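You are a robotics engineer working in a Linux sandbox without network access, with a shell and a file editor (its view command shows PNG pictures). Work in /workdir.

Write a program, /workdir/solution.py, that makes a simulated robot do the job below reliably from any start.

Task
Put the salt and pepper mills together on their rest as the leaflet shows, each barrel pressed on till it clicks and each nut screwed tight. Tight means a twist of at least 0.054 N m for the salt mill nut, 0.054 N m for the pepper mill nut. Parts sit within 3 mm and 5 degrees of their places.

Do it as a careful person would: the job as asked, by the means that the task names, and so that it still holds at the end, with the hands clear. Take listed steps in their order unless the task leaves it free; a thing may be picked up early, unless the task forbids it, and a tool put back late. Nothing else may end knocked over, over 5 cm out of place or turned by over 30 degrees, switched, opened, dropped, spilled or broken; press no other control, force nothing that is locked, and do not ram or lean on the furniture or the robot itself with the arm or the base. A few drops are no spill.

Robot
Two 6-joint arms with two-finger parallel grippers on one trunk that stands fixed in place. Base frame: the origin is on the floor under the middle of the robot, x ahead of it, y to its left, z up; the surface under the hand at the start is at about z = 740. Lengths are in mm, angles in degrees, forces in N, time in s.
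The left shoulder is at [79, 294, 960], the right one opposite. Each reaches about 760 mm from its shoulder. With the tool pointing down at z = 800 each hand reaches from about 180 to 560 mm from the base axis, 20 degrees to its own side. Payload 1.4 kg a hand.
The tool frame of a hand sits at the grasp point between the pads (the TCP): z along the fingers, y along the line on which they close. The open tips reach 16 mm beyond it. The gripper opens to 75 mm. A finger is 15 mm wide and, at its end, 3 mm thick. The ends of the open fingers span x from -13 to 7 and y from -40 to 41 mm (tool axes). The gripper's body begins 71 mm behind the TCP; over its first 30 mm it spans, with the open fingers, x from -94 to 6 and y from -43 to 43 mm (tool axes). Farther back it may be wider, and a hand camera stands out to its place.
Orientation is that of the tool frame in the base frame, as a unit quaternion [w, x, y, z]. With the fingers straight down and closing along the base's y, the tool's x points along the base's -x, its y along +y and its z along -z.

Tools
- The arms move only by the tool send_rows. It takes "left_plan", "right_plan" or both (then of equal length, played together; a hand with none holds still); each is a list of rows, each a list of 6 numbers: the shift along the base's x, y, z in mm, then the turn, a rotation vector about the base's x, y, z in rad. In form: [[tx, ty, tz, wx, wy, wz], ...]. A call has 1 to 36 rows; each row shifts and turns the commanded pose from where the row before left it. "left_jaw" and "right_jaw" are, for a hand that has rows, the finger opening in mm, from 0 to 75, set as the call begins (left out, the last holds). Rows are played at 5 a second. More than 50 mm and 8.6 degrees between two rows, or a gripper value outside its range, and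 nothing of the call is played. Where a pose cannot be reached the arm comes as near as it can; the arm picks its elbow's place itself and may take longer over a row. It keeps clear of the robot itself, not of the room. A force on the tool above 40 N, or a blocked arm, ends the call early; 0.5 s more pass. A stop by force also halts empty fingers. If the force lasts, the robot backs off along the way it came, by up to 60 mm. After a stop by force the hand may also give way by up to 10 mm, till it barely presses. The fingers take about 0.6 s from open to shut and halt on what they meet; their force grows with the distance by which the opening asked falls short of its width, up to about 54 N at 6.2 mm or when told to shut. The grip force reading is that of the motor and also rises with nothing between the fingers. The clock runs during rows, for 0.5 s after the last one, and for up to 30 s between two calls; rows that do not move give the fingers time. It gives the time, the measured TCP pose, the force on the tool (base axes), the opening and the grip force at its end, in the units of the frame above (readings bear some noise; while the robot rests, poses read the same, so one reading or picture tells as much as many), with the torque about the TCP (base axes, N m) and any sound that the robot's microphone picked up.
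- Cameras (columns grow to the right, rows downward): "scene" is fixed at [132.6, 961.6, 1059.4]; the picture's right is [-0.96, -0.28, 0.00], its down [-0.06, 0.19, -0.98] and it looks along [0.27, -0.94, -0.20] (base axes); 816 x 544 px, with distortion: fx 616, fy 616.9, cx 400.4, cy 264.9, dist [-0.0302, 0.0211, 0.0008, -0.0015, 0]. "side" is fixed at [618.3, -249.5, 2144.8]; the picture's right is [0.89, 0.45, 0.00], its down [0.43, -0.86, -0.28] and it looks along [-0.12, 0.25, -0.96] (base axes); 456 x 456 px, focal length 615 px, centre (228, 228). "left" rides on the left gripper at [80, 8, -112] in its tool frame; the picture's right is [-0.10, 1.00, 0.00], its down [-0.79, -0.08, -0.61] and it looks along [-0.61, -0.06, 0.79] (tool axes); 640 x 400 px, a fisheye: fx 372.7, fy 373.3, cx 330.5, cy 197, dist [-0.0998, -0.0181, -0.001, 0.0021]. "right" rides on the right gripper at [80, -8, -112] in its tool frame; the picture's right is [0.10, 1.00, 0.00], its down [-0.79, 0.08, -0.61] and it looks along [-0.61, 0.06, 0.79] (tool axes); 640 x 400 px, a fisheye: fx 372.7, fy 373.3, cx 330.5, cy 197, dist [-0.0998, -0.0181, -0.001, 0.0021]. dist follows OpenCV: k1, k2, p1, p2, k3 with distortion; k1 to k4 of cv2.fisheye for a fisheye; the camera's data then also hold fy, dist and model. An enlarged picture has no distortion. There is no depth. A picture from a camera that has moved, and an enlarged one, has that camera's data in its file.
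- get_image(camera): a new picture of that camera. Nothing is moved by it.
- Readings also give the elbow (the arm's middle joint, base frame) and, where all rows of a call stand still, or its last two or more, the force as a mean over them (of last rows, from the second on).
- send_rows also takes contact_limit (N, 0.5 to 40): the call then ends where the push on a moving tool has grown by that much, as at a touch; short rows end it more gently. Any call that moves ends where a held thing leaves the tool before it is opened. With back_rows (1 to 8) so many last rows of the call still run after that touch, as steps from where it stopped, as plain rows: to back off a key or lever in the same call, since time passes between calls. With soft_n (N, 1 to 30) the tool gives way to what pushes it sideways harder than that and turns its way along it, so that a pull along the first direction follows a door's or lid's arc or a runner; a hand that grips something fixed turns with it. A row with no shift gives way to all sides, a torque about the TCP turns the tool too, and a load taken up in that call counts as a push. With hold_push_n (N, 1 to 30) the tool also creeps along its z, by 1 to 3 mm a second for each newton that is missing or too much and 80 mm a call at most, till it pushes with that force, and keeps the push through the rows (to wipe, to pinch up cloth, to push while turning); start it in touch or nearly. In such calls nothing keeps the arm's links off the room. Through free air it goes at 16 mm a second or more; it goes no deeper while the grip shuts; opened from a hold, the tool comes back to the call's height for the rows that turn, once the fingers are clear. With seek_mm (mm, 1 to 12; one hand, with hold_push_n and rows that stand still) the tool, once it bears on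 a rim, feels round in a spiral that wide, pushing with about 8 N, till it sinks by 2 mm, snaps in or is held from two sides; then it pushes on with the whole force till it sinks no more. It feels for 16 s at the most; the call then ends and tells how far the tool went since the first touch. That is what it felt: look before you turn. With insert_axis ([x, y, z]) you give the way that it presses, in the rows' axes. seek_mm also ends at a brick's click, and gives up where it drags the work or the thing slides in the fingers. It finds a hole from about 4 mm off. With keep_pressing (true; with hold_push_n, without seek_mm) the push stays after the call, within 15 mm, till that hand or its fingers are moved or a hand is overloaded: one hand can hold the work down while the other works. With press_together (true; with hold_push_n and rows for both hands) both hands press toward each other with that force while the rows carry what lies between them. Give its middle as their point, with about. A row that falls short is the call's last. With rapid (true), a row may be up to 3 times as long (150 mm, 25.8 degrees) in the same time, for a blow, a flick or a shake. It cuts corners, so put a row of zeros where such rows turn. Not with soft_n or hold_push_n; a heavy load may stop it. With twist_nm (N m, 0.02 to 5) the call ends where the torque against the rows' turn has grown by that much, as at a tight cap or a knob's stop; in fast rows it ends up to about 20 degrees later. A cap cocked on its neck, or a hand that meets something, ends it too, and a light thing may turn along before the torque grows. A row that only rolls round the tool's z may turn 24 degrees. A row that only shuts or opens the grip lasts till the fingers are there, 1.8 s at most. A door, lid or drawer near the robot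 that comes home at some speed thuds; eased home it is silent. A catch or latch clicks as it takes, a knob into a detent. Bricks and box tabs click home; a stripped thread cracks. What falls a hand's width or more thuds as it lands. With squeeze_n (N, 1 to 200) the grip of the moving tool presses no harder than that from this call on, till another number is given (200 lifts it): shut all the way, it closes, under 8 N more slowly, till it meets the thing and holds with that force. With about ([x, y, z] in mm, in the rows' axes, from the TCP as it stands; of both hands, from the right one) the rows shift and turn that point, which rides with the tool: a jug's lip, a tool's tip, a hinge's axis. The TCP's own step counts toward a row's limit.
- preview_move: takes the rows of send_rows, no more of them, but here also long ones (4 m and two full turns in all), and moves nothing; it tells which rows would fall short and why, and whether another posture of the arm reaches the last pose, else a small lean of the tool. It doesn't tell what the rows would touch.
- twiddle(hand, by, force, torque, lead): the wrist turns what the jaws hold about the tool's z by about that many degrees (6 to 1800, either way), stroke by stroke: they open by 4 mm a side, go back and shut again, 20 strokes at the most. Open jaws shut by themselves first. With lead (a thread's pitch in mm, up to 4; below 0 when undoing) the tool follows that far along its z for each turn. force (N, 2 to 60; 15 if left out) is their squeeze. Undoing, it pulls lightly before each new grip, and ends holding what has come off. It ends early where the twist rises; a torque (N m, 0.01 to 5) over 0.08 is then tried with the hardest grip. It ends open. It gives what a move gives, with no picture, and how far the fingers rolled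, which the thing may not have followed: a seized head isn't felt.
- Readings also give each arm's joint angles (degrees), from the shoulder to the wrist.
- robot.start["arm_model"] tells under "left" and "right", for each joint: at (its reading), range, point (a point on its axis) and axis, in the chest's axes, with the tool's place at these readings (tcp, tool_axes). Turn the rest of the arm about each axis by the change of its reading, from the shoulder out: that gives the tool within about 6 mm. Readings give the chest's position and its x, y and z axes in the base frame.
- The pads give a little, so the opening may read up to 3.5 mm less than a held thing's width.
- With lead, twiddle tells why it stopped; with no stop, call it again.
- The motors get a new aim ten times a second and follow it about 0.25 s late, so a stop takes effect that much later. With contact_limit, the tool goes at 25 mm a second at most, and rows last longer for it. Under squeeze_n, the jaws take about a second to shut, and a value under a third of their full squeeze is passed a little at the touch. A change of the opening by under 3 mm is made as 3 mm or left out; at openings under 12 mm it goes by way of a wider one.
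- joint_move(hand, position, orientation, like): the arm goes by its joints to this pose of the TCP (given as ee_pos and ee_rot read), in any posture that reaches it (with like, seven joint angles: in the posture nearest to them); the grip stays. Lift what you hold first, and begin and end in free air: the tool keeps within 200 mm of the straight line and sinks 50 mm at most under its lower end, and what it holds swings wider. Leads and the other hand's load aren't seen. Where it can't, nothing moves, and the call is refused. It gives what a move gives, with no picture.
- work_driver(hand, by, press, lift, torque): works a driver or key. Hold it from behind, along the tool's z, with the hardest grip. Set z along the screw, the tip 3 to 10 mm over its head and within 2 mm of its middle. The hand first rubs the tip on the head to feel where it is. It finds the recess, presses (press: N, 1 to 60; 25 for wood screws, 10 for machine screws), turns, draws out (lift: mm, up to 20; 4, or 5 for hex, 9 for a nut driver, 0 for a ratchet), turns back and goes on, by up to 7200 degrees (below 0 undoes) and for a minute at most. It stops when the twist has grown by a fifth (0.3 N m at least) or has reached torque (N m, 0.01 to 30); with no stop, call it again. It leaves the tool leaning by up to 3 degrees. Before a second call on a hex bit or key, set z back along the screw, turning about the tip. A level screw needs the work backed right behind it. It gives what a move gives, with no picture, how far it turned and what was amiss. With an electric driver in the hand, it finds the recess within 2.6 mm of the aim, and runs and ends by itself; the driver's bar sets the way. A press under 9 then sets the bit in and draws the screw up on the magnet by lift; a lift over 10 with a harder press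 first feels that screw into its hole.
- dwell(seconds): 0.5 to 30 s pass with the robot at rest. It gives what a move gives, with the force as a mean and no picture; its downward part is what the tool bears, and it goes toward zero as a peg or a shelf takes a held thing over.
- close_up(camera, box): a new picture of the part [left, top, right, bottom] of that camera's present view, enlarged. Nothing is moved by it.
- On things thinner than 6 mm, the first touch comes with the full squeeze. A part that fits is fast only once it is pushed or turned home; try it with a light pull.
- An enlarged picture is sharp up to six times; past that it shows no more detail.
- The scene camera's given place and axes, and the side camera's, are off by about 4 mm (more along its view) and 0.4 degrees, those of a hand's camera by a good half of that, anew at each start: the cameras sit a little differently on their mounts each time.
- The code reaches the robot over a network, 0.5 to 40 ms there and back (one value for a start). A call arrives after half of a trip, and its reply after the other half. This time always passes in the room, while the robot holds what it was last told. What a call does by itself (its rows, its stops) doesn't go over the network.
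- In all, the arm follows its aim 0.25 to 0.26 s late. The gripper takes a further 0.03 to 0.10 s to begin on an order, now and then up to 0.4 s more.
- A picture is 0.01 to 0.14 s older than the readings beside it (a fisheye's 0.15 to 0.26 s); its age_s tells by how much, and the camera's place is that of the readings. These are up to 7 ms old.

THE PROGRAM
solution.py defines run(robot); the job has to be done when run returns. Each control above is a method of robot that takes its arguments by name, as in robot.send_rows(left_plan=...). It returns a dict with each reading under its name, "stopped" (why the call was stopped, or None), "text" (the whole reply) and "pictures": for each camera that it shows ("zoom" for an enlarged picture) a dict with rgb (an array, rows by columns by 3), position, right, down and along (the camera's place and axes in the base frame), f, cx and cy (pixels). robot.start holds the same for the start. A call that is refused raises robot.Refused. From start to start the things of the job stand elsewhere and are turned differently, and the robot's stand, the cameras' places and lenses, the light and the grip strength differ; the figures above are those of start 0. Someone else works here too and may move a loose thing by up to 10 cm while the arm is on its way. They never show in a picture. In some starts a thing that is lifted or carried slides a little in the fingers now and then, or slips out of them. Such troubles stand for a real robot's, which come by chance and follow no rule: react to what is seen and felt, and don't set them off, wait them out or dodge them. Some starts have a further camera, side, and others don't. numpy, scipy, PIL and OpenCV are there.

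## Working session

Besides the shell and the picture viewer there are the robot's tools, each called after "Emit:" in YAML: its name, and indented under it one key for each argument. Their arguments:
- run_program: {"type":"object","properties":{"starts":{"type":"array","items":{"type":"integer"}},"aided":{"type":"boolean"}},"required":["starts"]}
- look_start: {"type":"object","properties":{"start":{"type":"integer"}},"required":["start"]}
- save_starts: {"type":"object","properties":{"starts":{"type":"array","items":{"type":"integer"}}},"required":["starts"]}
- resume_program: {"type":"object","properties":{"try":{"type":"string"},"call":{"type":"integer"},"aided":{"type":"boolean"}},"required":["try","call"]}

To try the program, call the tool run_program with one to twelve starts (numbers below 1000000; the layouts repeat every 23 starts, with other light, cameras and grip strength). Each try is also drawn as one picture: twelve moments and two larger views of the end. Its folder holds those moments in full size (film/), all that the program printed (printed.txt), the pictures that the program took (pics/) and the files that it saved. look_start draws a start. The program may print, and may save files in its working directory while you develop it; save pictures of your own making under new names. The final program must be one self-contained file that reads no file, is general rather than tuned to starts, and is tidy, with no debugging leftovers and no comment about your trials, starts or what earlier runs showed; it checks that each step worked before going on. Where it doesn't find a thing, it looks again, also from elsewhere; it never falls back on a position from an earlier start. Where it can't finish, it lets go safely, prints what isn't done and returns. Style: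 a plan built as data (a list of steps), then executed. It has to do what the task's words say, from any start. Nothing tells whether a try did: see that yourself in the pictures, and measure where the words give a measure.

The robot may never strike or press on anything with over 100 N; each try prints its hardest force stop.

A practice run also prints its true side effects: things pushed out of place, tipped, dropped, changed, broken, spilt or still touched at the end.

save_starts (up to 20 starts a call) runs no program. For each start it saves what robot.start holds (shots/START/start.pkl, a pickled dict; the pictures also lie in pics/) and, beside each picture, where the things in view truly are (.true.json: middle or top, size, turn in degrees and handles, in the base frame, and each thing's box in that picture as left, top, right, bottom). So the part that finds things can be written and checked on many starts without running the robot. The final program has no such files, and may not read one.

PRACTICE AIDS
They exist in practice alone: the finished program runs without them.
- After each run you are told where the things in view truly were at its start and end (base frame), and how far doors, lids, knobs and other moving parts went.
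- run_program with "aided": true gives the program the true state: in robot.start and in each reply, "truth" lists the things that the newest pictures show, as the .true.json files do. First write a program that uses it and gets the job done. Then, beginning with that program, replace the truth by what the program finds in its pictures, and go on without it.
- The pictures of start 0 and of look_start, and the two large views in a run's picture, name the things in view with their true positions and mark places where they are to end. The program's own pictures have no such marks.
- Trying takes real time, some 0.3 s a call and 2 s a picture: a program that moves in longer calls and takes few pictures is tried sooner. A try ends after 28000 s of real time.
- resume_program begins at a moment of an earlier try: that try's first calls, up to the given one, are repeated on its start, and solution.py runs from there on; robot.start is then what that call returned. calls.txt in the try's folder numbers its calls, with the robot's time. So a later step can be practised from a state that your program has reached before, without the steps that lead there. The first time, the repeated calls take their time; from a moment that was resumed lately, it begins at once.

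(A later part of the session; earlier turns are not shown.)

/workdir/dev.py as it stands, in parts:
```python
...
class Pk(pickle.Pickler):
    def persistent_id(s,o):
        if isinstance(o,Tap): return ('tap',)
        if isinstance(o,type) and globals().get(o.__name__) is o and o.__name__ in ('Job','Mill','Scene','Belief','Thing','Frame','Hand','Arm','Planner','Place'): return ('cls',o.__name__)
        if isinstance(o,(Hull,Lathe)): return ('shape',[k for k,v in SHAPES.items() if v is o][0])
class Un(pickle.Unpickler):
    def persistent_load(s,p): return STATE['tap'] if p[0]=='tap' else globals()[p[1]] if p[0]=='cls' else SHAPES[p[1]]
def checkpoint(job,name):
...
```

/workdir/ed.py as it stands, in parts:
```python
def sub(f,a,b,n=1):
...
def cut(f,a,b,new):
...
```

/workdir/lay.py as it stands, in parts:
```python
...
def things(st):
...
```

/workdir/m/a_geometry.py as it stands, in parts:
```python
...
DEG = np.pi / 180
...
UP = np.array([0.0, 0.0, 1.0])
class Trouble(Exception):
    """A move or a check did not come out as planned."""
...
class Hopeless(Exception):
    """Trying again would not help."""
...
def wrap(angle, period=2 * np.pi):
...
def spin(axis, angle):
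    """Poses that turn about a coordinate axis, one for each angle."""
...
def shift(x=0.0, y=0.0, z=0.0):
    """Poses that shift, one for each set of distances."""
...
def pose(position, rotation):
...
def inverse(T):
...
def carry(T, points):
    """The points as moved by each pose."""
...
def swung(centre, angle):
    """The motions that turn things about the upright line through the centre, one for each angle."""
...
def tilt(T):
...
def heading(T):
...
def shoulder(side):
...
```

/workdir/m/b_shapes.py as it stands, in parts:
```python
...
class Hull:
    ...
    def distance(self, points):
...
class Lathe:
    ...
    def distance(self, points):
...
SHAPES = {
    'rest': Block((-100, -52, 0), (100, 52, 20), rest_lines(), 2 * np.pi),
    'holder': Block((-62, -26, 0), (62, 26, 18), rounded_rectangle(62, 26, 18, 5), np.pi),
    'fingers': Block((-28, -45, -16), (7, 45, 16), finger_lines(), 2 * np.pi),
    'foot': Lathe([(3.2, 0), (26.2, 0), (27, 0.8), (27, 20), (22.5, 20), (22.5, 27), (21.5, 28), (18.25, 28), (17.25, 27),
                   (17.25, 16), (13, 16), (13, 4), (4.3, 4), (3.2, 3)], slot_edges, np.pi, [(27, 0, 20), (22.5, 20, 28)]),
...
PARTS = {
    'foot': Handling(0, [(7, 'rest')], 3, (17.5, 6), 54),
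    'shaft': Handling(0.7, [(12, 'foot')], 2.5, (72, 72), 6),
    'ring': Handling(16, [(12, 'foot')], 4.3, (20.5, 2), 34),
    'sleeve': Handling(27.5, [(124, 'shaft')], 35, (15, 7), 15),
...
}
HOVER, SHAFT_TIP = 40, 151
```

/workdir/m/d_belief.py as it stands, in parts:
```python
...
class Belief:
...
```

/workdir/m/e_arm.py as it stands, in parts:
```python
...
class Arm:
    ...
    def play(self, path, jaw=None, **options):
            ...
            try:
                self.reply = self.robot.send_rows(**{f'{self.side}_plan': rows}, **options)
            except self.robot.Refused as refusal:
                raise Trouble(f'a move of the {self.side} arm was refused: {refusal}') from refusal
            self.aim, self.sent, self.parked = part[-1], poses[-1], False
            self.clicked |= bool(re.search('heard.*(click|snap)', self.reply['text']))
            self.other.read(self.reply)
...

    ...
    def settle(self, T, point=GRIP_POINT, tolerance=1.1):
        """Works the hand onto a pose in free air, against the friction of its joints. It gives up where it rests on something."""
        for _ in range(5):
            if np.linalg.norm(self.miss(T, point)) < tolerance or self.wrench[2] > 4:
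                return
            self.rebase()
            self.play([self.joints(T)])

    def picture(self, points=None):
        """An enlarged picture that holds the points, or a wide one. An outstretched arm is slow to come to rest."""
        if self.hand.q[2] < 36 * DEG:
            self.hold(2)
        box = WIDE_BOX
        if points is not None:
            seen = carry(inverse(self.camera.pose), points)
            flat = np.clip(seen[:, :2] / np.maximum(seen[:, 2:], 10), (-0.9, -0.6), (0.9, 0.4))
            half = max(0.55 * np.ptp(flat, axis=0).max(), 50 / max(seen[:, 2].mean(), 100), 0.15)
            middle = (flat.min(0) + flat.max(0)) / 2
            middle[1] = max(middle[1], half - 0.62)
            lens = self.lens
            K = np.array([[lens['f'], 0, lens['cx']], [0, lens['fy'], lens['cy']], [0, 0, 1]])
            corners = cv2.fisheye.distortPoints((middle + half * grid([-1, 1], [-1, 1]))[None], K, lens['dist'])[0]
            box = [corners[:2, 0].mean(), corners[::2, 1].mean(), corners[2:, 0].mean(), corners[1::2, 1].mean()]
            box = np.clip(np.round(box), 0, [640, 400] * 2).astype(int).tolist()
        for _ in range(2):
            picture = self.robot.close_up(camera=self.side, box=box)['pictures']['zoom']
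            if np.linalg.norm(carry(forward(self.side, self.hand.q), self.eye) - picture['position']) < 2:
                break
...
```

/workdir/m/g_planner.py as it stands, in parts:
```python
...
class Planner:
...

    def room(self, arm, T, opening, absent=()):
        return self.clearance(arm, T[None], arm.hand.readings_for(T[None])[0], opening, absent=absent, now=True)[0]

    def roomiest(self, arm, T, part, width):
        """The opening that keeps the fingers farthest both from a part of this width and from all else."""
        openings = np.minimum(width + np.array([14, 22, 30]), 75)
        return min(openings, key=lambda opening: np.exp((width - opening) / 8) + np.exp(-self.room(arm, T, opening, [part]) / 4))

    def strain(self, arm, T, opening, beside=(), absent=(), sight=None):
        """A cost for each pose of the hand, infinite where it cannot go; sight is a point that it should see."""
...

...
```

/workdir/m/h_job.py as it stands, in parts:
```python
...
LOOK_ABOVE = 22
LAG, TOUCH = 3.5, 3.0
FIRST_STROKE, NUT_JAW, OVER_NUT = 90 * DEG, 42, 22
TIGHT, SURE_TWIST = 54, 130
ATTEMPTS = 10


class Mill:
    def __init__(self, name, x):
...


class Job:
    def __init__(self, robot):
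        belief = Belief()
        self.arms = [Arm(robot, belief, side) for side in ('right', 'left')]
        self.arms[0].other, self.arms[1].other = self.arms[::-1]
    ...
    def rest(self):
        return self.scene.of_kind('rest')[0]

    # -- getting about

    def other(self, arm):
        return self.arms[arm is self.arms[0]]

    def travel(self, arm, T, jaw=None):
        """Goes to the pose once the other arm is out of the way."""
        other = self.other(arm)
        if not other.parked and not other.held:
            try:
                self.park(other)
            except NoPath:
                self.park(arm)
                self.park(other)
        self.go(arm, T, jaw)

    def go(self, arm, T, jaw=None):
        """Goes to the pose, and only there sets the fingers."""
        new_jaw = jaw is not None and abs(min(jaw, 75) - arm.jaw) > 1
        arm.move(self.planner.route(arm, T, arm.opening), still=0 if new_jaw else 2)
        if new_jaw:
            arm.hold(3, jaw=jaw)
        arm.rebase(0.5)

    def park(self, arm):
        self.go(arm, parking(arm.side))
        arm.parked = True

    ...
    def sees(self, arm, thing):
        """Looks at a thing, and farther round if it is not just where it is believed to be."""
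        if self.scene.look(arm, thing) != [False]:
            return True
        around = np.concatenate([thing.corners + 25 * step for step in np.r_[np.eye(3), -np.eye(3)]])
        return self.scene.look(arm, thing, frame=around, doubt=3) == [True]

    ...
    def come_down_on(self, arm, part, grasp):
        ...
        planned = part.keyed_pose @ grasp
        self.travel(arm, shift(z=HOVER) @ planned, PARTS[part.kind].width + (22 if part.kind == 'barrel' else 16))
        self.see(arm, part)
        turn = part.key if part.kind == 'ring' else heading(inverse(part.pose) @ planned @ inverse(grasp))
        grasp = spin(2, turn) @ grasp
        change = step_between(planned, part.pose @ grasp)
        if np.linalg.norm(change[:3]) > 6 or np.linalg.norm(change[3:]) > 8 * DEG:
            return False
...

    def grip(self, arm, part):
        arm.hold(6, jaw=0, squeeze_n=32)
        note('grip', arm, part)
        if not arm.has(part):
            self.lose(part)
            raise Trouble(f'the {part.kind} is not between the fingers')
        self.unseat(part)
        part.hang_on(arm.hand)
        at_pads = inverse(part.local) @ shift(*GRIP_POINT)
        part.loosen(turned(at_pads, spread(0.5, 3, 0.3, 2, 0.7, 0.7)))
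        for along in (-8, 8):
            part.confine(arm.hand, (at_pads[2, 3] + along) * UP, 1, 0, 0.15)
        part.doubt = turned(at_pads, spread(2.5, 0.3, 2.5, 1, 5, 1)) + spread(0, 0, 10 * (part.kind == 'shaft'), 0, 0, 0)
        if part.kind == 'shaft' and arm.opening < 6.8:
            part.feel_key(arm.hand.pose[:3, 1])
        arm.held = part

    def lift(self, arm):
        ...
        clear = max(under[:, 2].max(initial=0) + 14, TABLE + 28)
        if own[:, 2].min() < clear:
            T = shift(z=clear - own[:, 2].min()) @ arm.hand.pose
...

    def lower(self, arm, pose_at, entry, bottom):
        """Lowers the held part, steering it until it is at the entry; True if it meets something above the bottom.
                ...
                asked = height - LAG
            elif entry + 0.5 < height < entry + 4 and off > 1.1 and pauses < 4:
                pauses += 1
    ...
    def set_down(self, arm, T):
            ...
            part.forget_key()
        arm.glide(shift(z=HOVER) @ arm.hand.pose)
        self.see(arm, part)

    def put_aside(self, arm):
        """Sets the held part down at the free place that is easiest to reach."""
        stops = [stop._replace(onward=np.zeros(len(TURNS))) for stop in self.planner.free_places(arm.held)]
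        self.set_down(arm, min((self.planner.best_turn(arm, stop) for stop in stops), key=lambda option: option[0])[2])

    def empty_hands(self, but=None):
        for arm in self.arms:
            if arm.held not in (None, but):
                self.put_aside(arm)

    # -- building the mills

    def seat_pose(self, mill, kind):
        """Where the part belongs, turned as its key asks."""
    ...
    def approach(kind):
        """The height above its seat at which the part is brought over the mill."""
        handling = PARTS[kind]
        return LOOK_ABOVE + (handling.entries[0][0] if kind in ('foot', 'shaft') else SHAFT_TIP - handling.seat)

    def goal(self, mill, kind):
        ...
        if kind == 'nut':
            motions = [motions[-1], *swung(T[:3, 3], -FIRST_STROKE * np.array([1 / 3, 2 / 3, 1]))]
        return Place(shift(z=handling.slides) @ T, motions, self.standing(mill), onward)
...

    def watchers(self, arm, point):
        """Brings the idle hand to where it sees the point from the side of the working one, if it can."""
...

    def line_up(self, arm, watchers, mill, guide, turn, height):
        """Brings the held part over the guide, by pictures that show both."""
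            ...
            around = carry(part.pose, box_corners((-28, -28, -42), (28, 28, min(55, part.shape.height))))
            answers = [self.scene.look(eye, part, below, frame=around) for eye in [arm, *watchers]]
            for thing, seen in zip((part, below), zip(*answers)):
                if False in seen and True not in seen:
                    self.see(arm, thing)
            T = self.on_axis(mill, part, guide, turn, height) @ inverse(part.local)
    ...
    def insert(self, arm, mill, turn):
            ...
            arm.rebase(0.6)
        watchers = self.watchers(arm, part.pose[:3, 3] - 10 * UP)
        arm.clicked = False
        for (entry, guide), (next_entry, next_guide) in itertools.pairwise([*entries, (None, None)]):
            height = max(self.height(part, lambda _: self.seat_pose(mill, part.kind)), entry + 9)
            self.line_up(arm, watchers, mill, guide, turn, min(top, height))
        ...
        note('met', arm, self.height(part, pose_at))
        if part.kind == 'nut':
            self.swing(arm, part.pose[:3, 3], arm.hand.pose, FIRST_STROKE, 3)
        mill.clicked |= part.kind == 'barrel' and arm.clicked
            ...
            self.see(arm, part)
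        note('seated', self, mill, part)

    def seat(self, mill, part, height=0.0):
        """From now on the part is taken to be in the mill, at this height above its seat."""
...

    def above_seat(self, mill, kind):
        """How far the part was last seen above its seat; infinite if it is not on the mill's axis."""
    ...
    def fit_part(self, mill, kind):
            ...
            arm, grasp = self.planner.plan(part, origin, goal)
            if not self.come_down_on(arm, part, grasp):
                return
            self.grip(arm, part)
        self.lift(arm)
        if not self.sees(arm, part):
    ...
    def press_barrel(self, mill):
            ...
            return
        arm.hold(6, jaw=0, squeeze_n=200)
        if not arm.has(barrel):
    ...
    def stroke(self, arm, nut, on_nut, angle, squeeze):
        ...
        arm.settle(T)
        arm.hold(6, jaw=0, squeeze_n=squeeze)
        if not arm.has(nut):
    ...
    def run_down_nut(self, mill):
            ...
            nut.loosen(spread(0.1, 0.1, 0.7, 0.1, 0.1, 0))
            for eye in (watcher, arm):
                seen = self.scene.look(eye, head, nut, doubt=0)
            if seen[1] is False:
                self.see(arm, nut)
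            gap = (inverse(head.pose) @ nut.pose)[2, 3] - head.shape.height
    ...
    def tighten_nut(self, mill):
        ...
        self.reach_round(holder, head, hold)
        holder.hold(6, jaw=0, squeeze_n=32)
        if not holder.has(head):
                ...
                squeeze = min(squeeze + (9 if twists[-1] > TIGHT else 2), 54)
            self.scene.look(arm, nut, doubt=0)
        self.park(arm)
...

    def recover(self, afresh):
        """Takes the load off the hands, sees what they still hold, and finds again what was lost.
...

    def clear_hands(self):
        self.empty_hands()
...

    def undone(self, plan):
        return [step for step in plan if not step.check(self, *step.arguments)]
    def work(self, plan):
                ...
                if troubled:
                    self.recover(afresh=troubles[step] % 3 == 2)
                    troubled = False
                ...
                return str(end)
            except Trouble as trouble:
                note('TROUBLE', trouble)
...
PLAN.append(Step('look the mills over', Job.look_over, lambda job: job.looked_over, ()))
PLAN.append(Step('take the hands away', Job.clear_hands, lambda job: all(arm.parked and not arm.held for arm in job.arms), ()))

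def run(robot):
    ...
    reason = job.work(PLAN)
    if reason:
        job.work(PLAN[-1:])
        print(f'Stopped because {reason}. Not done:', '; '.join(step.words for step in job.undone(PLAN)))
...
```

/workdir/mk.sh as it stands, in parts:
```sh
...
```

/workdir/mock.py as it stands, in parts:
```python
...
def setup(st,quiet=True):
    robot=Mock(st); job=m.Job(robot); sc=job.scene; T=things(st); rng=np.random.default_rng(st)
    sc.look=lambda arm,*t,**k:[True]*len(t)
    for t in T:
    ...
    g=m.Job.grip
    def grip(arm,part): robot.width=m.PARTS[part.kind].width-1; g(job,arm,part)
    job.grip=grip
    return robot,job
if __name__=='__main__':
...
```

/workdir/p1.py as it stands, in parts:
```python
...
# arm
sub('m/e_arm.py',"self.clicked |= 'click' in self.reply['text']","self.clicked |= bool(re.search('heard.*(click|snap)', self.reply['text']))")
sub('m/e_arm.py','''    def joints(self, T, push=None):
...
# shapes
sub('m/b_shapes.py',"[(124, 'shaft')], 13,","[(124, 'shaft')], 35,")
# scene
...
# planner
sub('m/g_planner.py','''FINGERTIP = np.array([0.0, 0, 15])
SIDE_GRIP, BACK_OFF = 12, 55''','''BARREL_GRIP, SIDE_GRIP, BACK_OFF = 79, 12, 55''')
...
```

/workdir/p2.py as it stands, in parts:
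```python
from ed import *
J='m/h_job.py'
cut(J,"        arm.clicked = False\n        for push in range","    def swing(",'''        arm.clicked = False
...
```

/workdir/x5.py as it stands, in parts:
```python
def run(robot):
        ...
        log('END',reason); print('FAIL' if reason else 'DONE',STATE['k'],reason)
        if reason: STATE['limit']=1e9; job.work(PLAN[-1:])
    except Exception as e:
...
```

```bash
cd /workdir && python3 - <<'EOF'
from ed import *
f='m/g_planner.py'
cut(f,'    def room(self','    def strain(self','''    def room(self, arm, T, opening, absent=()):
        return self.clearance(arm, T[None], arm.hand.readings_for(T[None])[0], opening, absent=absent)[0]

    def roomiest(self, arm, T, width, absent=()):
        """The opening that keeps the fingers farthest both from a part of this width and from all else."""
        openings = np.minimum(width + np.array([14, 22, 30]), 75)
        return min(openings, key=lambda opening: np.exp((width - opening) / 8) + np.exp(-self.room(arm, T, opening, absent) / 4))

''')
f='m/e_arm.py'
sub(f,'''            try:
                self.reply = self.robot.send_rows(**{f'{self.side}_plan': rows}, **options)
            except self.robot.Refused as refusal:
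                raise Trouble(f'a move of the {self.side} arm was refused: {refusal}') from refusal
''','''            self.reply = self.robot.send_rows(**{f'{self.side}_plan': rows}, **options)
''')
f='m/h_job.py'
sub(f,'ATTEMPTS = 10','ATTEMPTS = 14')
sub(f,'''        belief = Belief()
''','''        belief, self.troubles = Belief(), (Trouble, robot.Refused, np.linalg.LinAlgError)
''')
sub(f,"        return self.scene.of_kind('rest')[0]\n","        return next(thing for thing in self.scene.things + self.scene.lost if thing.kind == 'rest')\n")
cut(f,'    def other(self, arm):','    def park(self','''    def travel(self, arm, T, jaw=None):
        """Goes to the pose once the other arm is out of the way."""
        if not arm.other.parked and not arm.other.held:
            try:
                self.park(arm.other)
            except NoPath:
                self.park(arm)
                self.park(arm.other)
        self.go(arm, T, jaw)

    def go(self, arm, T, jaw=None):
        """Goes to the pose. The fingers are set as it leaves or, if they have no room there, as it arrives."""
        jaw = None if jaw == arm.jaw else jaw
        late = jaw is not None and min(self.planner.room(arm, arm.hand.pose, opening) for opening in (jaw, arm.opening)) < 10
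        corners, paces = self.planner.route(arm, T, arm.opening if late or jaw is None else jaw)
        arm.drop_trim()
        arm.move(corners, paces, 0 if late else 2, jaw=None if late else jaw)
        if late:
            arm.hold(3, jaw=jaw)
        arm.rebase(0.5)

''')
sub(f,"self.scene.look(arm, thing) != [False]:","self.scene.look([arm], thing) != [GONE]:")
sub(f,"self.scene.look(arm, thing, frame=around, doubt=3) == [True]","self.scene.look([arm], thing, frame=around, doubt=3) == [THERE]")
sub(f,'''        self.travel(arm, shift(z=HOVER) @ planned, PARTS[part.kind].width + (22 if part.kind == 'barrel' else 16))
        self.see(arm, part)
        turn = part.key if part.kind == 'ring' else heading(inverse(part.pose) @ planned @ inverse(grasp))
''','''        width = max(PARTS[part.kind].width, 52 * (part.kind == 'barrel'))
        self.travel(arm, shift(z=HOVER) @ planned, self.planner.roomiest(arm, planned, width, [part]))
        self.see(arm, part)
        turn = heading(inverse(part.pose) @ planned @ inverse(grasp))
        if part.kind in ('ring', 'shaft'):
            turn += wrap(part.key - turn, part.shape.key_period)
''')
sub(f,"np.linalg.norm(change[3:]) > 8 * DEG","np.linalg.norm(change[3:]) > 10 * DEG")
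cut(f,'    def grip(self','        self.unseat(part)\n        part.hang_on','''    def grip(self, arm, part):
        """Takes the part; False if the fingers have met the corners of a standing shaft, and have to come anew."""
        arm.shut(32)
        note('grip', arm, part)
        if not arm.has(part):
            self.lose(part)
            raise Trouble(f'the {part.kind} is not between the fingers')
        if part.kind == 'shaft' and arm.opening < ON_FLATS:
            part.feel_key(arm.hand.pose[:3, 1])
        elif part.kind == 'shaft' and tilt(part.pose) < 25 * DEG and not part.key_felt:
            part.feel_key((spin(2, np.pi / 4) @ arm.hand.pose)[:3, 1])
            self.let_go(arm)
            return False
''')
sub(f,'''10 * (part.kind == 'shaft'), 0, 0, 0)
        if part.kind == 'shaft' and arm.opening < 6.8:
            part.feel_key(arm.hand.pose[:3, 1])
        arm.held = part
''','''14 * (part.kind == 'shaft'), 0, 0, 0)
        arm.held = part
        return True
''')
sub(f,"LAG, TOUCH = 3.5, 3.0\n","LAG, TOUCH = 3.5, 3.0\nON_FLATS = 6.6\n")
cut(f,"        if own[:, 2].min() < clear:",'    def lower(self','''        for _ in range(5):
            rise = clear - skins([part])[:, 2].min()
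            if rise < 2:
                return
            T = shift(z=rise + 3) @ arm.hand.pose
            if arm.reaches(T):
                arm.glide(T, 8)
            else:
                arm.move(self.planner.way_up(arm, arm.hand.pose, T[2, 3], 0), 8)
            arm.rebase()
        raise Trouble(f'the {part.kind} does not come up')

    def let_go(self, arm):
        arm.relax()
        arm.open(self.planner.roomiest(arm, arm.hand.pose, arm.opening))
        arm.held = None

    @staticmethod
    def back_off(arm, height):
        """Raises the open hand by the height, or by as much of it as it reaches."""
        poses = shift(z=height * np.array([1, 0.7, 0.4])) @ arm.hand.pose
        for T in poses[arm.reaches(poses)][:1]:
            arm.glide(T, 10)

''')
sub(f,"            elif entry + 0.5 < height < entry + 4 and off > 1.1 and pauses < 4:","            elif height > entry + 0.5 and off > np.interp(height - entry, (4, 10, 12), (1.1, 2.5, 99)) and pauses < 6:")
sub(f,'''        arm.glide(shift(z=HOVER) @ arm.hand.pose)
''','''        self.back_off(arm, HOVER)
''',2)
cut(f,'    def put_aside(self','    def empty_hands','''    def put_aside(self, arm):
        """Sets the held part down at the free place that is easiest to reach; if need be, just as it is held."""
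        part = arm.held
        self.lift(arm)
        as_held = shift(*-part.centre[:2], -skins([part])[:, 2].min()) @ part.keyed_pose
        for poses in (None, [as_held]):
            options = [self.planner.best_turn(arm, stop) for stop in self.planner.free_places(part, poses)]
            cost, *choice = min(options, key=lambda option: option[0], default=[np.inf])
            if np.isfinite(cost):
                return self.set_down(arm, choice[1])
        raise Trouble(f'no place is found to set the {part.kind} down')

''')
sub(f,'''        handling = PARTS[kind]
        return LOOK_ABOVE + (handling.entries[0][0] if kind in ('foot', 'shaft') else SHAFT_TIP - handling.seat)
''','''        return LOOK_ABOVE + {'foot': RECESS, 'shaft': SHAPES['foot'].height}.get(kind, SHAFT_TIP) - PARTS[kind].seat
''')
sub('m/b_shapes.py',"HOVER, SHAFT_TIP = 40, 151","HOVER, RECESS, SHAFT_TIP = 40, 7, 151")
cut(f,'    def watchers(self','    def line_up','''    def watchers(self, arm, drop):
        """Brings the idle hand, if it can, to where it sees the held part from the side and leaves it room to go down and turn."""
        idle, point = arm.other, arm.held.pose[:3, 3] - 10 * UP
        bearing = np.arctan2(*(point - shoulder(idle.side))[1::-1])
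        way = shift(z=-drop * np.array([0, 0.5, 1])) @ arm.hand.pose
        with arm.stationed([*way, *(first_stroke(point) @ way[-1] if arm.held.kind == 'nut' else [])]):
            cost, T = self.planner.vantage(idle, point, 300, bearing, 40 * DEG, across=point - arm.camera.pose[:3, 3])
        note('watch', idle, cost, T, point, arm)
        if cost > 40:
            return []
        try:
            self.go(idle, T, 75)
        except NoPath:
            return []
        idle.hand.drift(1, 8)
        return [idle]

''')
sub(f,"            motions = [motions[-1], *swung(T[:3, 3], -FIRST_STROKE * np.array([1 / 3, 2 / 3, 1]))]","            motions = [motions[-1], *first_stroke(T[:3, 3])]")
sub(f,'''class Mill:''','''def first_stroke(centre):
    """The motions of the hand in the stroke that starts a nut on its thread."""
    return swung(centre, -FIRST_STROKE * np.array([1, 2, 3]) / 3)


class Mill:''')
sub(f,'''            answers = [self.scene.look(eye, part, below, frame=around) for eye in [arm, *watchers]]
            for thing, seen in zip((part, below), zip(*answers)):
                if False in seen and True not in seen:
''','''            for thing, seen in zip((part, below), self.scene.look([arm, *watchers], part, below, frame=around)):
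                if seen == GONE:
''')
sub(f,"        watchers = self.watchers(arm, part.pose[:3, 3] - 10 * UP)\n","        watchers = self.watchers(arm, self.above_seat_held(mill, part))\n")
sub(f,"max(self.height(part, lambda _: self.seat_pose(mill, part.kind)), entry + 9)","max(self.above_seat_held(mill, part), entry + 9)")
cut(f,"        if part.kind == 'nut':\n            self.swing","        note('seated', self, mill, part)",'''        self.leave(arm, mill, self.height(part, pose_at))
        if self.scene.look([*watchers, arm], part) != [THERE]:
            self.see(arm, part)
''')
sub(f,'''    def seat(self, mill, part, height=0.0):''','''    def leave(self, arm, mill, height):
        """Leaves the held part in the mill, where it has come to this height above its seat. A nut is first started on its thread."""
        part, centre = arm.held, arm.held.pose[:3, 3]
        if part.kind == 'nut' and (height < 2 or np.hypot(*carry(inverse(mill.parts['head'].pose), centre[None])[0, :2]) > 4):
            raise Trouble('the nut has missed the shaft')
        mill.clicked |= part.kind == 'barrel' and arm.clicked
        self.seat(mill, part, max(height, 0) * (part.kind in ('barrel', 'nut')))
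        arm.held = None
        if part.kind == 'nut':
            with suppress(Trouble):
                self.swing(arm, centre, arm.hand.pose, FIRST_STROKE, 3)
        self.let_go(arm)
        self.back_off(arm, 22)

    def seat(self, mill, part, height=0.0):''')
sub(f,'''    def above_seat(self, mill, kind):''','''    def above_seat_held(self, mill, part):
        return part.pose[2, 3] - self.seat_pose(mill, part.kind)[2, 3]

    def above_seat(self, mill, kind):''')
sub(f,'''            if not self.come_down_on(arm, part, grasp):
                return
            self.grip(arm, part)
''','''            if not (self.come_down_on(arm, part, grasp) and self.grip(arm, part)):
                return
''')
sub(f,"arm.hold(6, jaw=0, squeeze_n=200)","arm.shut(200)")
sub(f,"arm.hold(6, jaw=0, squeeze_n=squeeze)","arm.shut(squeeze)")
sub(f,"holder.hold(6, jaw=0, squeeze_n=32)","holder.shut(32)")
sub(f,'''            for eye in (watcher, arm):
                seen = self.scene.look(eye, head, nut, doubt=0)
            if seen[1] is False:
''','''            if self.scene.look([watcher, arm], head, nut, doubt=0)[1] == GONE:
''')
sub(f,"self.scene.look(arm, nut, doubt=0)","self.scene.look([arm], nut, doubt=0)")
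cut(f,'    def recover(self','    def clear_hands','''    def unload(self):
        """Takes the push off the hands and sees what they still hold. A loose part is lifted clear, anything else is let go."""
        for arm in self.arms:
            if not arm.parked:
                arm.relax(2)
                if arm.held and not arm.has(arm.held):
                    self.lose(arm.held)
                    arm.held = None
                if arm.held:
                    self.lift(arm)
                elif not arm.jaw:
                    self.let_go(arm)

    def recover(self, afresh):
        """Unloads the hands and finds again what was lost. afresh asks that what is held be put aside, so that it is taken anew."""
        self.unload()
        if afresh or self.scene.lost:
            self.empty_hands()
        while self.scene.lost:
            self.seek(self.scene.lost[0])

''')
sub(f,'''    def undone(self, plan):''','''    def withdraw(self):
        self.unload()
        self.clear_hands()

    def undone(self, plan):''')
sub(f,"self.recover(afresh=troubles[step] % 3 == 2)","self.recover(afresh=troubles[step] % 3 == 2 and 'shaft' not in step.arguments)")
sub(f,"            except Trouble as trouble:","            except self.troubles as trouble:")
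sub(f,"Job.clear_hands, lambda","Job.withdraw, lambda")
cut(f,"    if reason:\n        job.work",None,'''    if not reason:
        print('Both mills are put together.')
        return
    undone = job.undone(PLAN[:-1])
    job.scene.lost.clear()
    job.work(PLAN[-1:])
    print(f'Stopped because {reason}. Not done:', '; '.join(step.words for step in undone + job.undone(PLAN[-1:])))
''')
sub('mock.py',"sc.look=lambda arm,*t,**k:[True]*len(t)","sc.look=lambda arm,*t,**k:[m.THERE]*len(t)")
sub('mock.py',"robot.width=m.PARTS[part.kind].width-1; g(job,arm,part)","robot.width=m.PARTS[part.kind].width-1; return g(job,arm,part)")
sub('dev.py',"        if isinstance(o,Tap): return ('tap',)\n","        if isinstance(o,Tap): return ('tap',)\n        if o is STATE['tap'].Refused: return ('refused',)\n        if o is Trouble: return ('cls','Trouble')\n")
sub('dev.py',"return STATE['tap'] if p[0]=='tap' else","return STATE['tap'].Refused if p[0]=='refused' else STATE['tap'] if p[0]=='tap' else")
sub('x5.py',"if reason: STATE['limit']=1e9; job.work","if reason: STATE['limit']=1e9; job.scene.lost.clear(); job.work")
EOF
grep -n "self.other(\|\.station\b" m/*.py; python3 build.py x5.py 9000; OMP_NUM_THREADS=1 python3 mock.py 1 v 2>&1 | tail -30 | cut -c1-900
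```

```text
2654 lines
  File "/workdir/solution.py", line 2248, in leave
    raise Trouble('the nut has missed the shaft')
sol.Trouble: the nut has missed the shaft
Traceback (most recent call last):
  File "/workdir/solution.py", line 2512, in work
    step.action(self, *step.arguments)
    ~~~~~~~~~~~^^^^^^^^^^^^^^^^^^^^^^^
  File "/workdir/solution.py", line 2308, in fit_part
    self.insert(arm, mill, heading(T))
    ~~~~~~~~~~~^^^^^^^^^^^^^^^^^^^^^^^
  File "/workdir/solution.py", line 2239, in insert
    self.leave(arm, mill, self.height(part, pose_at))
    ~~~~~~~~~~^^^^^^^^^^^^^^^^^^^^^^^^^^^^^^^^^^^^^^^
  File "/workdir/solution.py", line 2248, in leave
    raise Trouble('the nut has missed the shaft')
sol.Trouble: the nut has missed the shaft
Traceback (most recent call last):
  File "/workdir/solution.py", line 2512, in work
    step.action(self, *step.arguments)
    ~~~~~~~~~~~^^^^^^^^^^^^^^^^^^^^^^^
  File "/workdir/solution.py", line 2308, in fit_part
    self.insert(arm, mill, heading(T))
    ~~~~~~~~~~~^^^^^^^^^^^^^^^^^^^^^^^
  File "/workdir/solution.py", line 2239, in insert
    self.leave(arm, mill, self.height(part, pose_at))
    ~~~~~~~~~~^^^^^^^^^^^^^^^^^^^^^^^^^^^^^^^^^^^^^^^
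  File "/workdir/solution.py", line 2248, in leave
    raise Trouble('the nut has missed the shaft')
sol.Trouble: the nut has missed the shaft
1 51s 753c foo:l18/0 w1,83 foo:l30/0 w0,86 sha:r48/3 w1,80 sha:r51/5 w1,73 rin:l54/5 w1,90 rin:r54/4 w0,87 sle:l30/1 w2,87 sle:r36/1 w2,90 bar:l126/9 STOP bar:r48/1 w1,83 bar:r60/2 w1,86 col:l30/0 w2,82 col:r30/0 w2,86 hea:l30/1 w2,85 hea:r36/2 w3,82 nut:r54/10 w6,102 <<the nut has missed the shaft>> w6,119 <<the nut has missed the shaft>> nut:l36/3 w4,67 <<the nut has missed the shaft>> w6,56 <<the nut has missed the shaft>> w7,51 <<the nut has missed the shaft>> nut:l36/3 w8,45 <<the nut has missed the shaft>> w8,53 <<the nut has missed the shaft>> w9,67 <<the nut has missed the shaft>> nut:l36/3 w10,34 <<the nut has missed the shaft>> w11,29 <<the nut has missed the shaft>> w11,56 <<the nut has missed the shaft>> nut:l36/3 w12,20 <<the nut has missed the shaft>> w12,45 <<the nut has missed the shaft>> w13,51 <<the nut has missed the shaft>> FAIL the nut has missed the shaft
```

```bash
cd /workdir && python3 - <<'EOF'
from ed import *
sub('m/h_job.py',"(height < 2 or np.hypot","(height < 1.5 or np.hypot")
sub('mock.py',"    job.grip=grip\n","    job.grip=grip; job.leave=lambda arm,mill,h:m.Job.leave(job,arm,mill,4.5 if arm.held.kind=='nut' else h)\n")
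EOF
python3 build.py x5.py 9000; cp solution.py /tmp/sol_a.py; SOL=/tmp/sol_a.py timeout 575 ./mk.sh 0,1,2,3,4,5,6,7,8 9,10,11,12,13,14,15,16,17
```

```text
2654 lines
0 43s 578c rin:l51/7 rin:r50/18 [hold r46 turn 18 140 m12] [hold l84 turn 30 60 m0] [hold l46 turn 12 150 m13] [hold l78 turn 36 60 m-0]
1 45s 594c bar:l126/9 STOP nut:r54/10 [hold r46 turn 42 100 m7] [hold r90 turn 36 30 m0] [hold l46 turn 42 100 m7] [hold r90 turn 42 60 m0]
2 57s 619c bar:l108/9 STOP bar:r120/9 STOP nut:r51/7 [hold r46 turn 24 130 m11] [hold r90 turn 12 60 m-0] [hold r46 turn 36 120 m9] [hold r90 turn 24 60 m3]
3 50s 594c rin:r54/9 bar:l114/9 STOP [hold l54 turn 12 150 m14] [hold l84 turn 30 60 m1] [hold l46 turn 24 130 m11] [hold l84 turn 30 60 m2]
4 33s 586c [hold l46 turn 30 110 m9] [hold l90 turn 24 60 m3] [hold l46 turn 24 140 m11] [hold l90 turn 18 60 m4]
5 48s 598c bar:r144/11 STOP [hold r46 turn 24 140 m12] [hold r90 turn 12 60 m5] [hold r46 turn 36 130 m10] [hold r90 turn 18 60 m3]
6 51s 597c bar:r120/9 STOP [hold r46 turn 30 140 m11] [hold r90 turn 12 60 m-0] [hold l46 turn 30 120 m10] [hold r84 turn 30 60 m2]
7 45s 596c rin:l-30/12 STOP [hold r46 turn 30 120 m10] [hold l84 turn 36 60 m1] [hold l46 turn 30 130 m10] [hold r84 turn 36 50 m-0]
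8 54s 605c bar:l114/8 STOP [hold r46 turn 30 140 m11] [hold r90 turn 12 60 m-0] [hold l46 turn 36 120 m9] [hold r84 turn 30 60 m2]
9 44s 593c rin:l51/8 bar:l108/9 STOP bar:l57/9 [hold r46 turn 24 130 m10] [hold r90 turn 18 60 m5] [hold r46 turn 42 80 m5] [hold r84 turn 36 40 m-2]
10 39s 582c rin:l51/8 rin:l54/7 [hold l46 turn 6 150 m14] [hold l84 turn 12 60 m3] [hold l46 turn 6 150 m14] [hold l84 turn 6 60 m3]
11 45s 599c rin:l54/7 bar:r-66/8 STOP [hold r46 turn 36 120 m9] [hold r90 turn 24 60 m3] [hold r46 turn 30 130 m11] [hold r90 turn 18 60 m2]
12 72s 652c rin:l18/9 STOP rin:r51/15 STOP bar:l102/9 STOP bar:r114/9 STOP [hold r46 turn 12 140 m12] [hold r84 turn 24 60 m1] [hold r46 turn 36 120 m9] [hold r90 turn 24 60 m3]
13 34s 585c rin:l-30/9 [hold l46 turn 30 110 m9] [hold l90 turn 24 60 m3] [hold l46 turn 24 140 m11] [hold l90 turn 18 60 m3]
14 38s 580c <<no free path is found for the left arm>> rin:l54/8 [hold r46 turn 6 150 m14] [hold r84 turn 24 60 m2] [hold r46 turn 36 130 m10] [hold r90 turn 18 60 m3]
15 37s 582c rin:l54/8 [hold r46 turn 24 140 m12] [hold r90 turn 12 60 m4] [hold r46 turn 30 130 m11] [hold r90 turn 18 60 m3]
16 35s 584c [hold l46 turn 30 130 m11] [hold l90 turn 18 60 m5] [hold l46 turn 24 130 m11] [hold l90 turn 12 50 m-1]
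17 52s 594c rin:l54/7 bar:l108/9 STOP [hold r46 turn 24 120 m10] [hold l84 turn 36 50 m-0] [hold l46 turn 30 120 m9] [hold r90 turn 30 60 m2]
```

```bash
cd /workdir && (OMP_NUM_THREADS=1 python3 mock.py 14 v 2>&1 | grep -A1 "File" | grep -v "^--" | head -20 | cut -c1-120) & cd /workdir && OMP_NUM_THREADS=1 timeout 560 python3 t_drop.py 0,1,2,3 1; wait
```

```text
  File "/workdir/solution.py", line 2512, in work
    step.action(self, *step.arguments)
  File "/workdir/solution.py", line 2301, in fit_part
    if not (self.come_down_on(arm, part, grasp) and self.grip(arm, part)):
  File "/workdir/solution.py", line 1984, in come_down_on
    self.travel(arm, shift(z=HOVER) @ planned, self.planner.roomiest(arm, planned, width, [part]))
  File "/workdir/solution.py", line 1836, in travel
    self.go(arm, T, jaw)
  File "/workdir/solution.py", line 1842, in go
    corners, paces = self.planner.route(arm, T, arm.opening if late or jaw is None else jaw)
  File "/workdir/solution.py", line 1784, in route
    raise NoPath(f'no free path is found for the {arm.side} arm')
0 281s shaft@664,-112 t93 b-144 <no way is foun><no way is foun><no  FAIL; shaft@656,-112 t93 b-178 <no way is foun><no way is foun><no  FAIL;
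```

```bash
cd /workdir && cat > /tmp/ly.py <<'EOF'
import sys; sys.path.insert(0,'/workdir')
from mock import *
np.set_printoptions(precision=0,suppress=True,linewidth=220)
st=int(sys.argv[1]); robot,job=setup(st); m.note=lambda *a:None
job.work(m.PLAN[3:5]); P=job.planner; mill=job.mills['salt']; part=job.choose_part(mill,'shaft'); goal=job.goal(mill,'shaft')
F=P.grasp_faults(part); pit=m.PITCHES[:,0]/m.DEG
def row(c): return ' '.join(f'{p:.0f}:{x:.0f}' for p,x in zip(pit,c) if np.isfinite(x))
print('faults',row(F.min(1)))
G=m.cheapest(P.turned_costs(part,goal),goal); print('goal',row(G.min((0,2))))
for b in (0,45,90,135,180):
    T=m.shift(450,-150,740)@m.spin(2,b*m.DEG)@part.shape.restings[1]; part.reset(None,T,m.lying(T,1,1))
    for t in list(job.scene.things):
        if t is not part and t.kind!='rest' and np.linalg.norm(t.centre-part.centre)<130 and not t.parent: job.scene.things.remove(t)
    c=P.grasp_costs(part,m.Place(T,[m.shift(z=40)],[],None)); print('lying',b,row(c.min((0,2))))
print(len(P.free_places(part)),[np.r_[p.pose[:2,3],np.degrees(np.arctan2(p.pose[1,2],p.pose[0,2]))] for p in P.free_places(part)][::4])
EOF
OMP_NUM_THREADS=1 python3 /tmp/ly.py 0
```

```text
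faults -150:0 -144:0 -138:0 -132:0 -126:0 -120:0 -114:0 -108:0 -102:0 -96:0 -90:0 -84:0 -78:0 -72:0 -66:0 -60:0 -54:0 -48:0 -42:0 -36:0 -30:0 -24:0 -18:0 -12:0 24:0 30:0 36:0 42:1 48:2 54:2 60:3 66:4 72:5 78:6 84:6 90:6 96:6 102:5 108:3 114:1 120:0 126:0 132:0 138:0 144:0 150:0 45:1 51:2 57:3 63:4 45:8 46:8 48:9 50:9 51:9 52:9 54:10 56:10 57:10 58:10 60:11
goal -84:15 -78:5 -72:4 -66:4 -60:3 -54:2 -48:2 -42:1 -36:1 -30:1 -24:1 -18:0 -12:0 24:0 30:0 36:0 42:0 48:1 54:1 60:1 66:2 72:2 78:4 45:1 51:1 57:1 63:2 45:1 46:1 48:1 50:1 51:1 52:1 54:1 56:1 57:1 58:1 60:1
lying 0 78:6 84:5 90:3 96:4 102:4 108:5 114:5 120:6 126:6 132:6 138:7 144:7
lying 45 -102:8 -96:8 -90:8 -84:9 -78:10 66:10 72:9 78:6 84:5 90:3 96:4 102:4 108:5 114:5 120:6 126:6 132:6 138:7 144:7 63:12
lying 90 -132:6 -126:5 -120:5 -114:5 -108:4 -102:4 -96:4 -90:5 -84:6 -78:7 -72:10 -66:8 -60:6 -54:7 -48:11 60:5 66:5 72:4 78:4 84:4 90:4 96:4 102:5 108:5 114:6 120:6 126:7 132:7 138:7 144:8 57:10 63:5 57:10 58:7 60:4
lying 135 -132:9 -126:5 -120:5 -114:4 -108:4 -102:4 -96:4 -90:4 -84:5 -78:5 -72:6 -66:6 -60:6 -54:6 -48:9 60:6 66:5 72:5 78:4 84:4 90:4 96:5 102:7 108:9 114:12 57:8 63:5 54:9 56:6 57:5 58:5 60:5
lying 180 -108:6 -102:5 -96:4 -90:4 -84:5 -78:5 -72:5 -66:6 -60:6 -54:6 -48:7 -42:7
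35 [array([180.,  95., -90.]), array([ 330., -115.,  -90.]), array([387., -97., -45.]), array([467., 253., -45.]), array([495.,  30.,   0.]), array([ 395., -250.,    0.]), array([277., 147.,  45.]), array([180., -55.,  90.]), array([ 330., -265.,   90.])]
```

```bash
cd /workdir && cat > t_drop2.py <<'EOF'
# a shaft that lies between holder and rest
from mock import *
m.ATTEMPTS=6
for st in map(int,sys.argv[1].split(',')):
    robot,job=setup(st); rng=np.random.default_rng(st+int(sys.argv[2])); out=[]; t0=time.time(); ev=[]
    def note(tag,*a):
        if tag=='plan': ev.append(f'{a[1].side[0]}{m.PITCHES[tuple(a[2])]/m.DEG:.0f}/{a[4]:.0f} ')
        if tag=='place' and not a[1]: ev.append('S ')
        if tag=='TROUBLE':
            ev.append(f'<{str(a[0])[:14]}>')
            if 'no way' in str(a[0]): raise m.Hopeless('x')
    m.note=lambda *a:None; job.work(m.PLAN[3:5]); m.note=note
    for step in m.PLAN[5:7]:
        mill,kind=step.arguments; part=job.choose_part(job.mills[mill],kind); others=m.skins(t for t in job.scene.things if t is not part)
        while True:
            u=rng.random(); P=m.shift(*(u*part.centre+(1-u)*job.rest.centre)[:2]+rng.normal(0,45,2),740)@m.spin(2,rng.uniform(0,7))@part.shape.restings[1]@m.spin(2,rng.uniform(0,7))
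            if m.cdist(m.carry(P,part.shape.skin)[:,:2],others[:,:2]).min()>6 and 200<P[0,3]<720 and job.rest.shape.distance(m.carry(m.inverse(job.rest.pose)@P,part.shape.skin)).min()>5: break
        part.reset(None,P,m.lying(P,1,1)); ev.clear(); c=part.centre
        try: why=job.work([step])
        except m.Hopeless: why='x'
        out.append(f"{c[0]:.0f},{c[1]:.0f} b{np.degrees(np.arctan2(P[1,2],P[0,2])):.0f} {''.join(ev)[:70]}"+(' FAIL' if why else '')+';')
        if why:
            for arm in job.arms: arm.held=None
            job.seat(job.mills[mill],part)
    print(st,f'{time.time()-t0:.0f}s',' '.join(out),flush=True)
EOF
export OMP_NUM_THREADS=1; (timeout 400 python3 t_drop2.py 0,1,2,3,4,5,6 1 > /tmp/a.txt 2>&1 & timeout 400 python3 t_drop2.py 7,8,9,10,11,12,13 1 > /tmp/b.txt 2>&1; wait); cat /tmp/a.txt /tmp/b.txt
```

```text
0 17s 512,-58 b20 r120/34 S r54/10 ; 518,-8 b33 l78/25 ;
1 10s 611,-61 b-92 r72/19 ; 766,-100 b43 <no way is foun> FAIL;
2 11s 379,69 b-127 l-54/15 ; 580,-33 b-77 r-54/12 ;
3 12s 489,-132 b54 l78/25 ; 411,-129 b-160 r-48/15 ;
4 16s 479,-206 b20 l-102/32 S r-42/10 ; 476,-244 b31 r78/14 ;
5 10s 467,-92 b56 l-54/13 ; 594,55 b-49 <no way is foun> FAIL;
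6 12s 577,-62 b-152 r-42/13 ; 568,-62 b-69 r-54/13 ;
7 9s 571,-49 b-85 r-42/11 ; 680,21 b90 <no way is foun> FAIL;
8 16s 531,-78 b36 r120/33 S l-42/10 ; 544,-4 b-90 r-42/15 ;
9 14s 559,-150 b56 r120/28 S r54/8 ; 597,-8 b-75 r63/18 ;
10 16s 414,-336 b64 r57/15 ; 490,-231 b14 r120/30 S l-42/10 ;
11 18s 509,-31 b-1 l120/34 S l54/10 ; 606,-38 b20 r120/30 S r54/9 ;
12 9s 692,-8 b-107 <no way is foun> FAIL; 662,4 b-64 <no way is foun> FAIL;
13 12s 460,-227 b23 r78/15 ; 403,-235 b-7 r66/16 ;
```

```bash
cd /workdir && cat > /tmp/np.py <<'EOF'
import sys; sys.path.insert(0,'/workdir')
from mock import *
np.set_printoptions(precision=0,suppress=True,linewidth=220)
st=int(sys.argv[1]); robot,job=setup(st)
m.note=lambda tag,*a: print(a[1].words) if tag=='step' else None
R=job.planner.route
def route(arm,goal,opening):
    try: return R(arm,goal,opening)
    except m.NoPath:
        P=job.planner; print('NOPATH',arm.side,arm.hand.pose[:3,3],goal[:3,3],opening,P.room(arm,arm.hand.pose,opening),P.room(arm,goal,opening),arm.hand.q/m.DEG,arm.joints(goal)/m.DEG)
        C=P.clearance
        def c(arm,T,q,o,**k):
            g=C(arm,T,q,o,**k); i=g.argmin(); print(len(g),i,g[i].round(),T[i,:3,3],m.own_gaps(arm,q[i:i+1],np.concatenate(m.hand_corners(arm,o)))); return g
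        P.clearance=c
        try: R(arm,goal,opening)
        finally: sys.exit()
job.planner.route=route
job.work(m.PLAN[3:9])
EOF
OMP_NUM_THREADS=1 python3 /tmp/np.py 14
```

```text
fit the salt mill's foot
fit the pepper mill's foot
fit the salt mill's shaft
fit the pepper mill's shaft
fit the salt mill's ring
fit the pepper mill's ring
NOPATH left [378.  57. 813.] [ 340. -286.  804.] 64 14.586972964108009 15.37869272753764 [ 49.  22. 134. -18. 128.  35.] [ 72.  73.  40.  23. 127.  33.]
78 19 -7.0 [392.  11. 835.] [57.]
88 27 -2.0 [386.  25. 896.] [52.]
72 15 -8.0 [392.  14. 816.] [57.]
77 60 -6.0 [ 318. -276.  822.] [-6.]
89 63 -48.0 [ 273. -258.  858.] [-48.]
117 95 -5.0 [ 339. -286.  868.] [16.]
107 82 -6.0 [ 317. -276.  862.] [-6.]
114 85 -47.0 [ 271. -257.  859.] [-47.]
129 83 -4.0 [ 340. -287.  987.] [59.]
117 91 -6.0 [ 317. -276.  863.] [-6.]
143 112 -47.0 [ 275. -260.  856.] [-47.]
125 76 -2.0 [ 339. -286. 1052.] [103.]
136 109 -7.0 [ 317. -276.  858.] [-7.]
139 108 -49.0 [ 274. -259.  857.] [-49.]
```

```bash
cd /workdir
python3 build.py x5.py 9000; cp -r m m_026
```

```text
2654 lines
```

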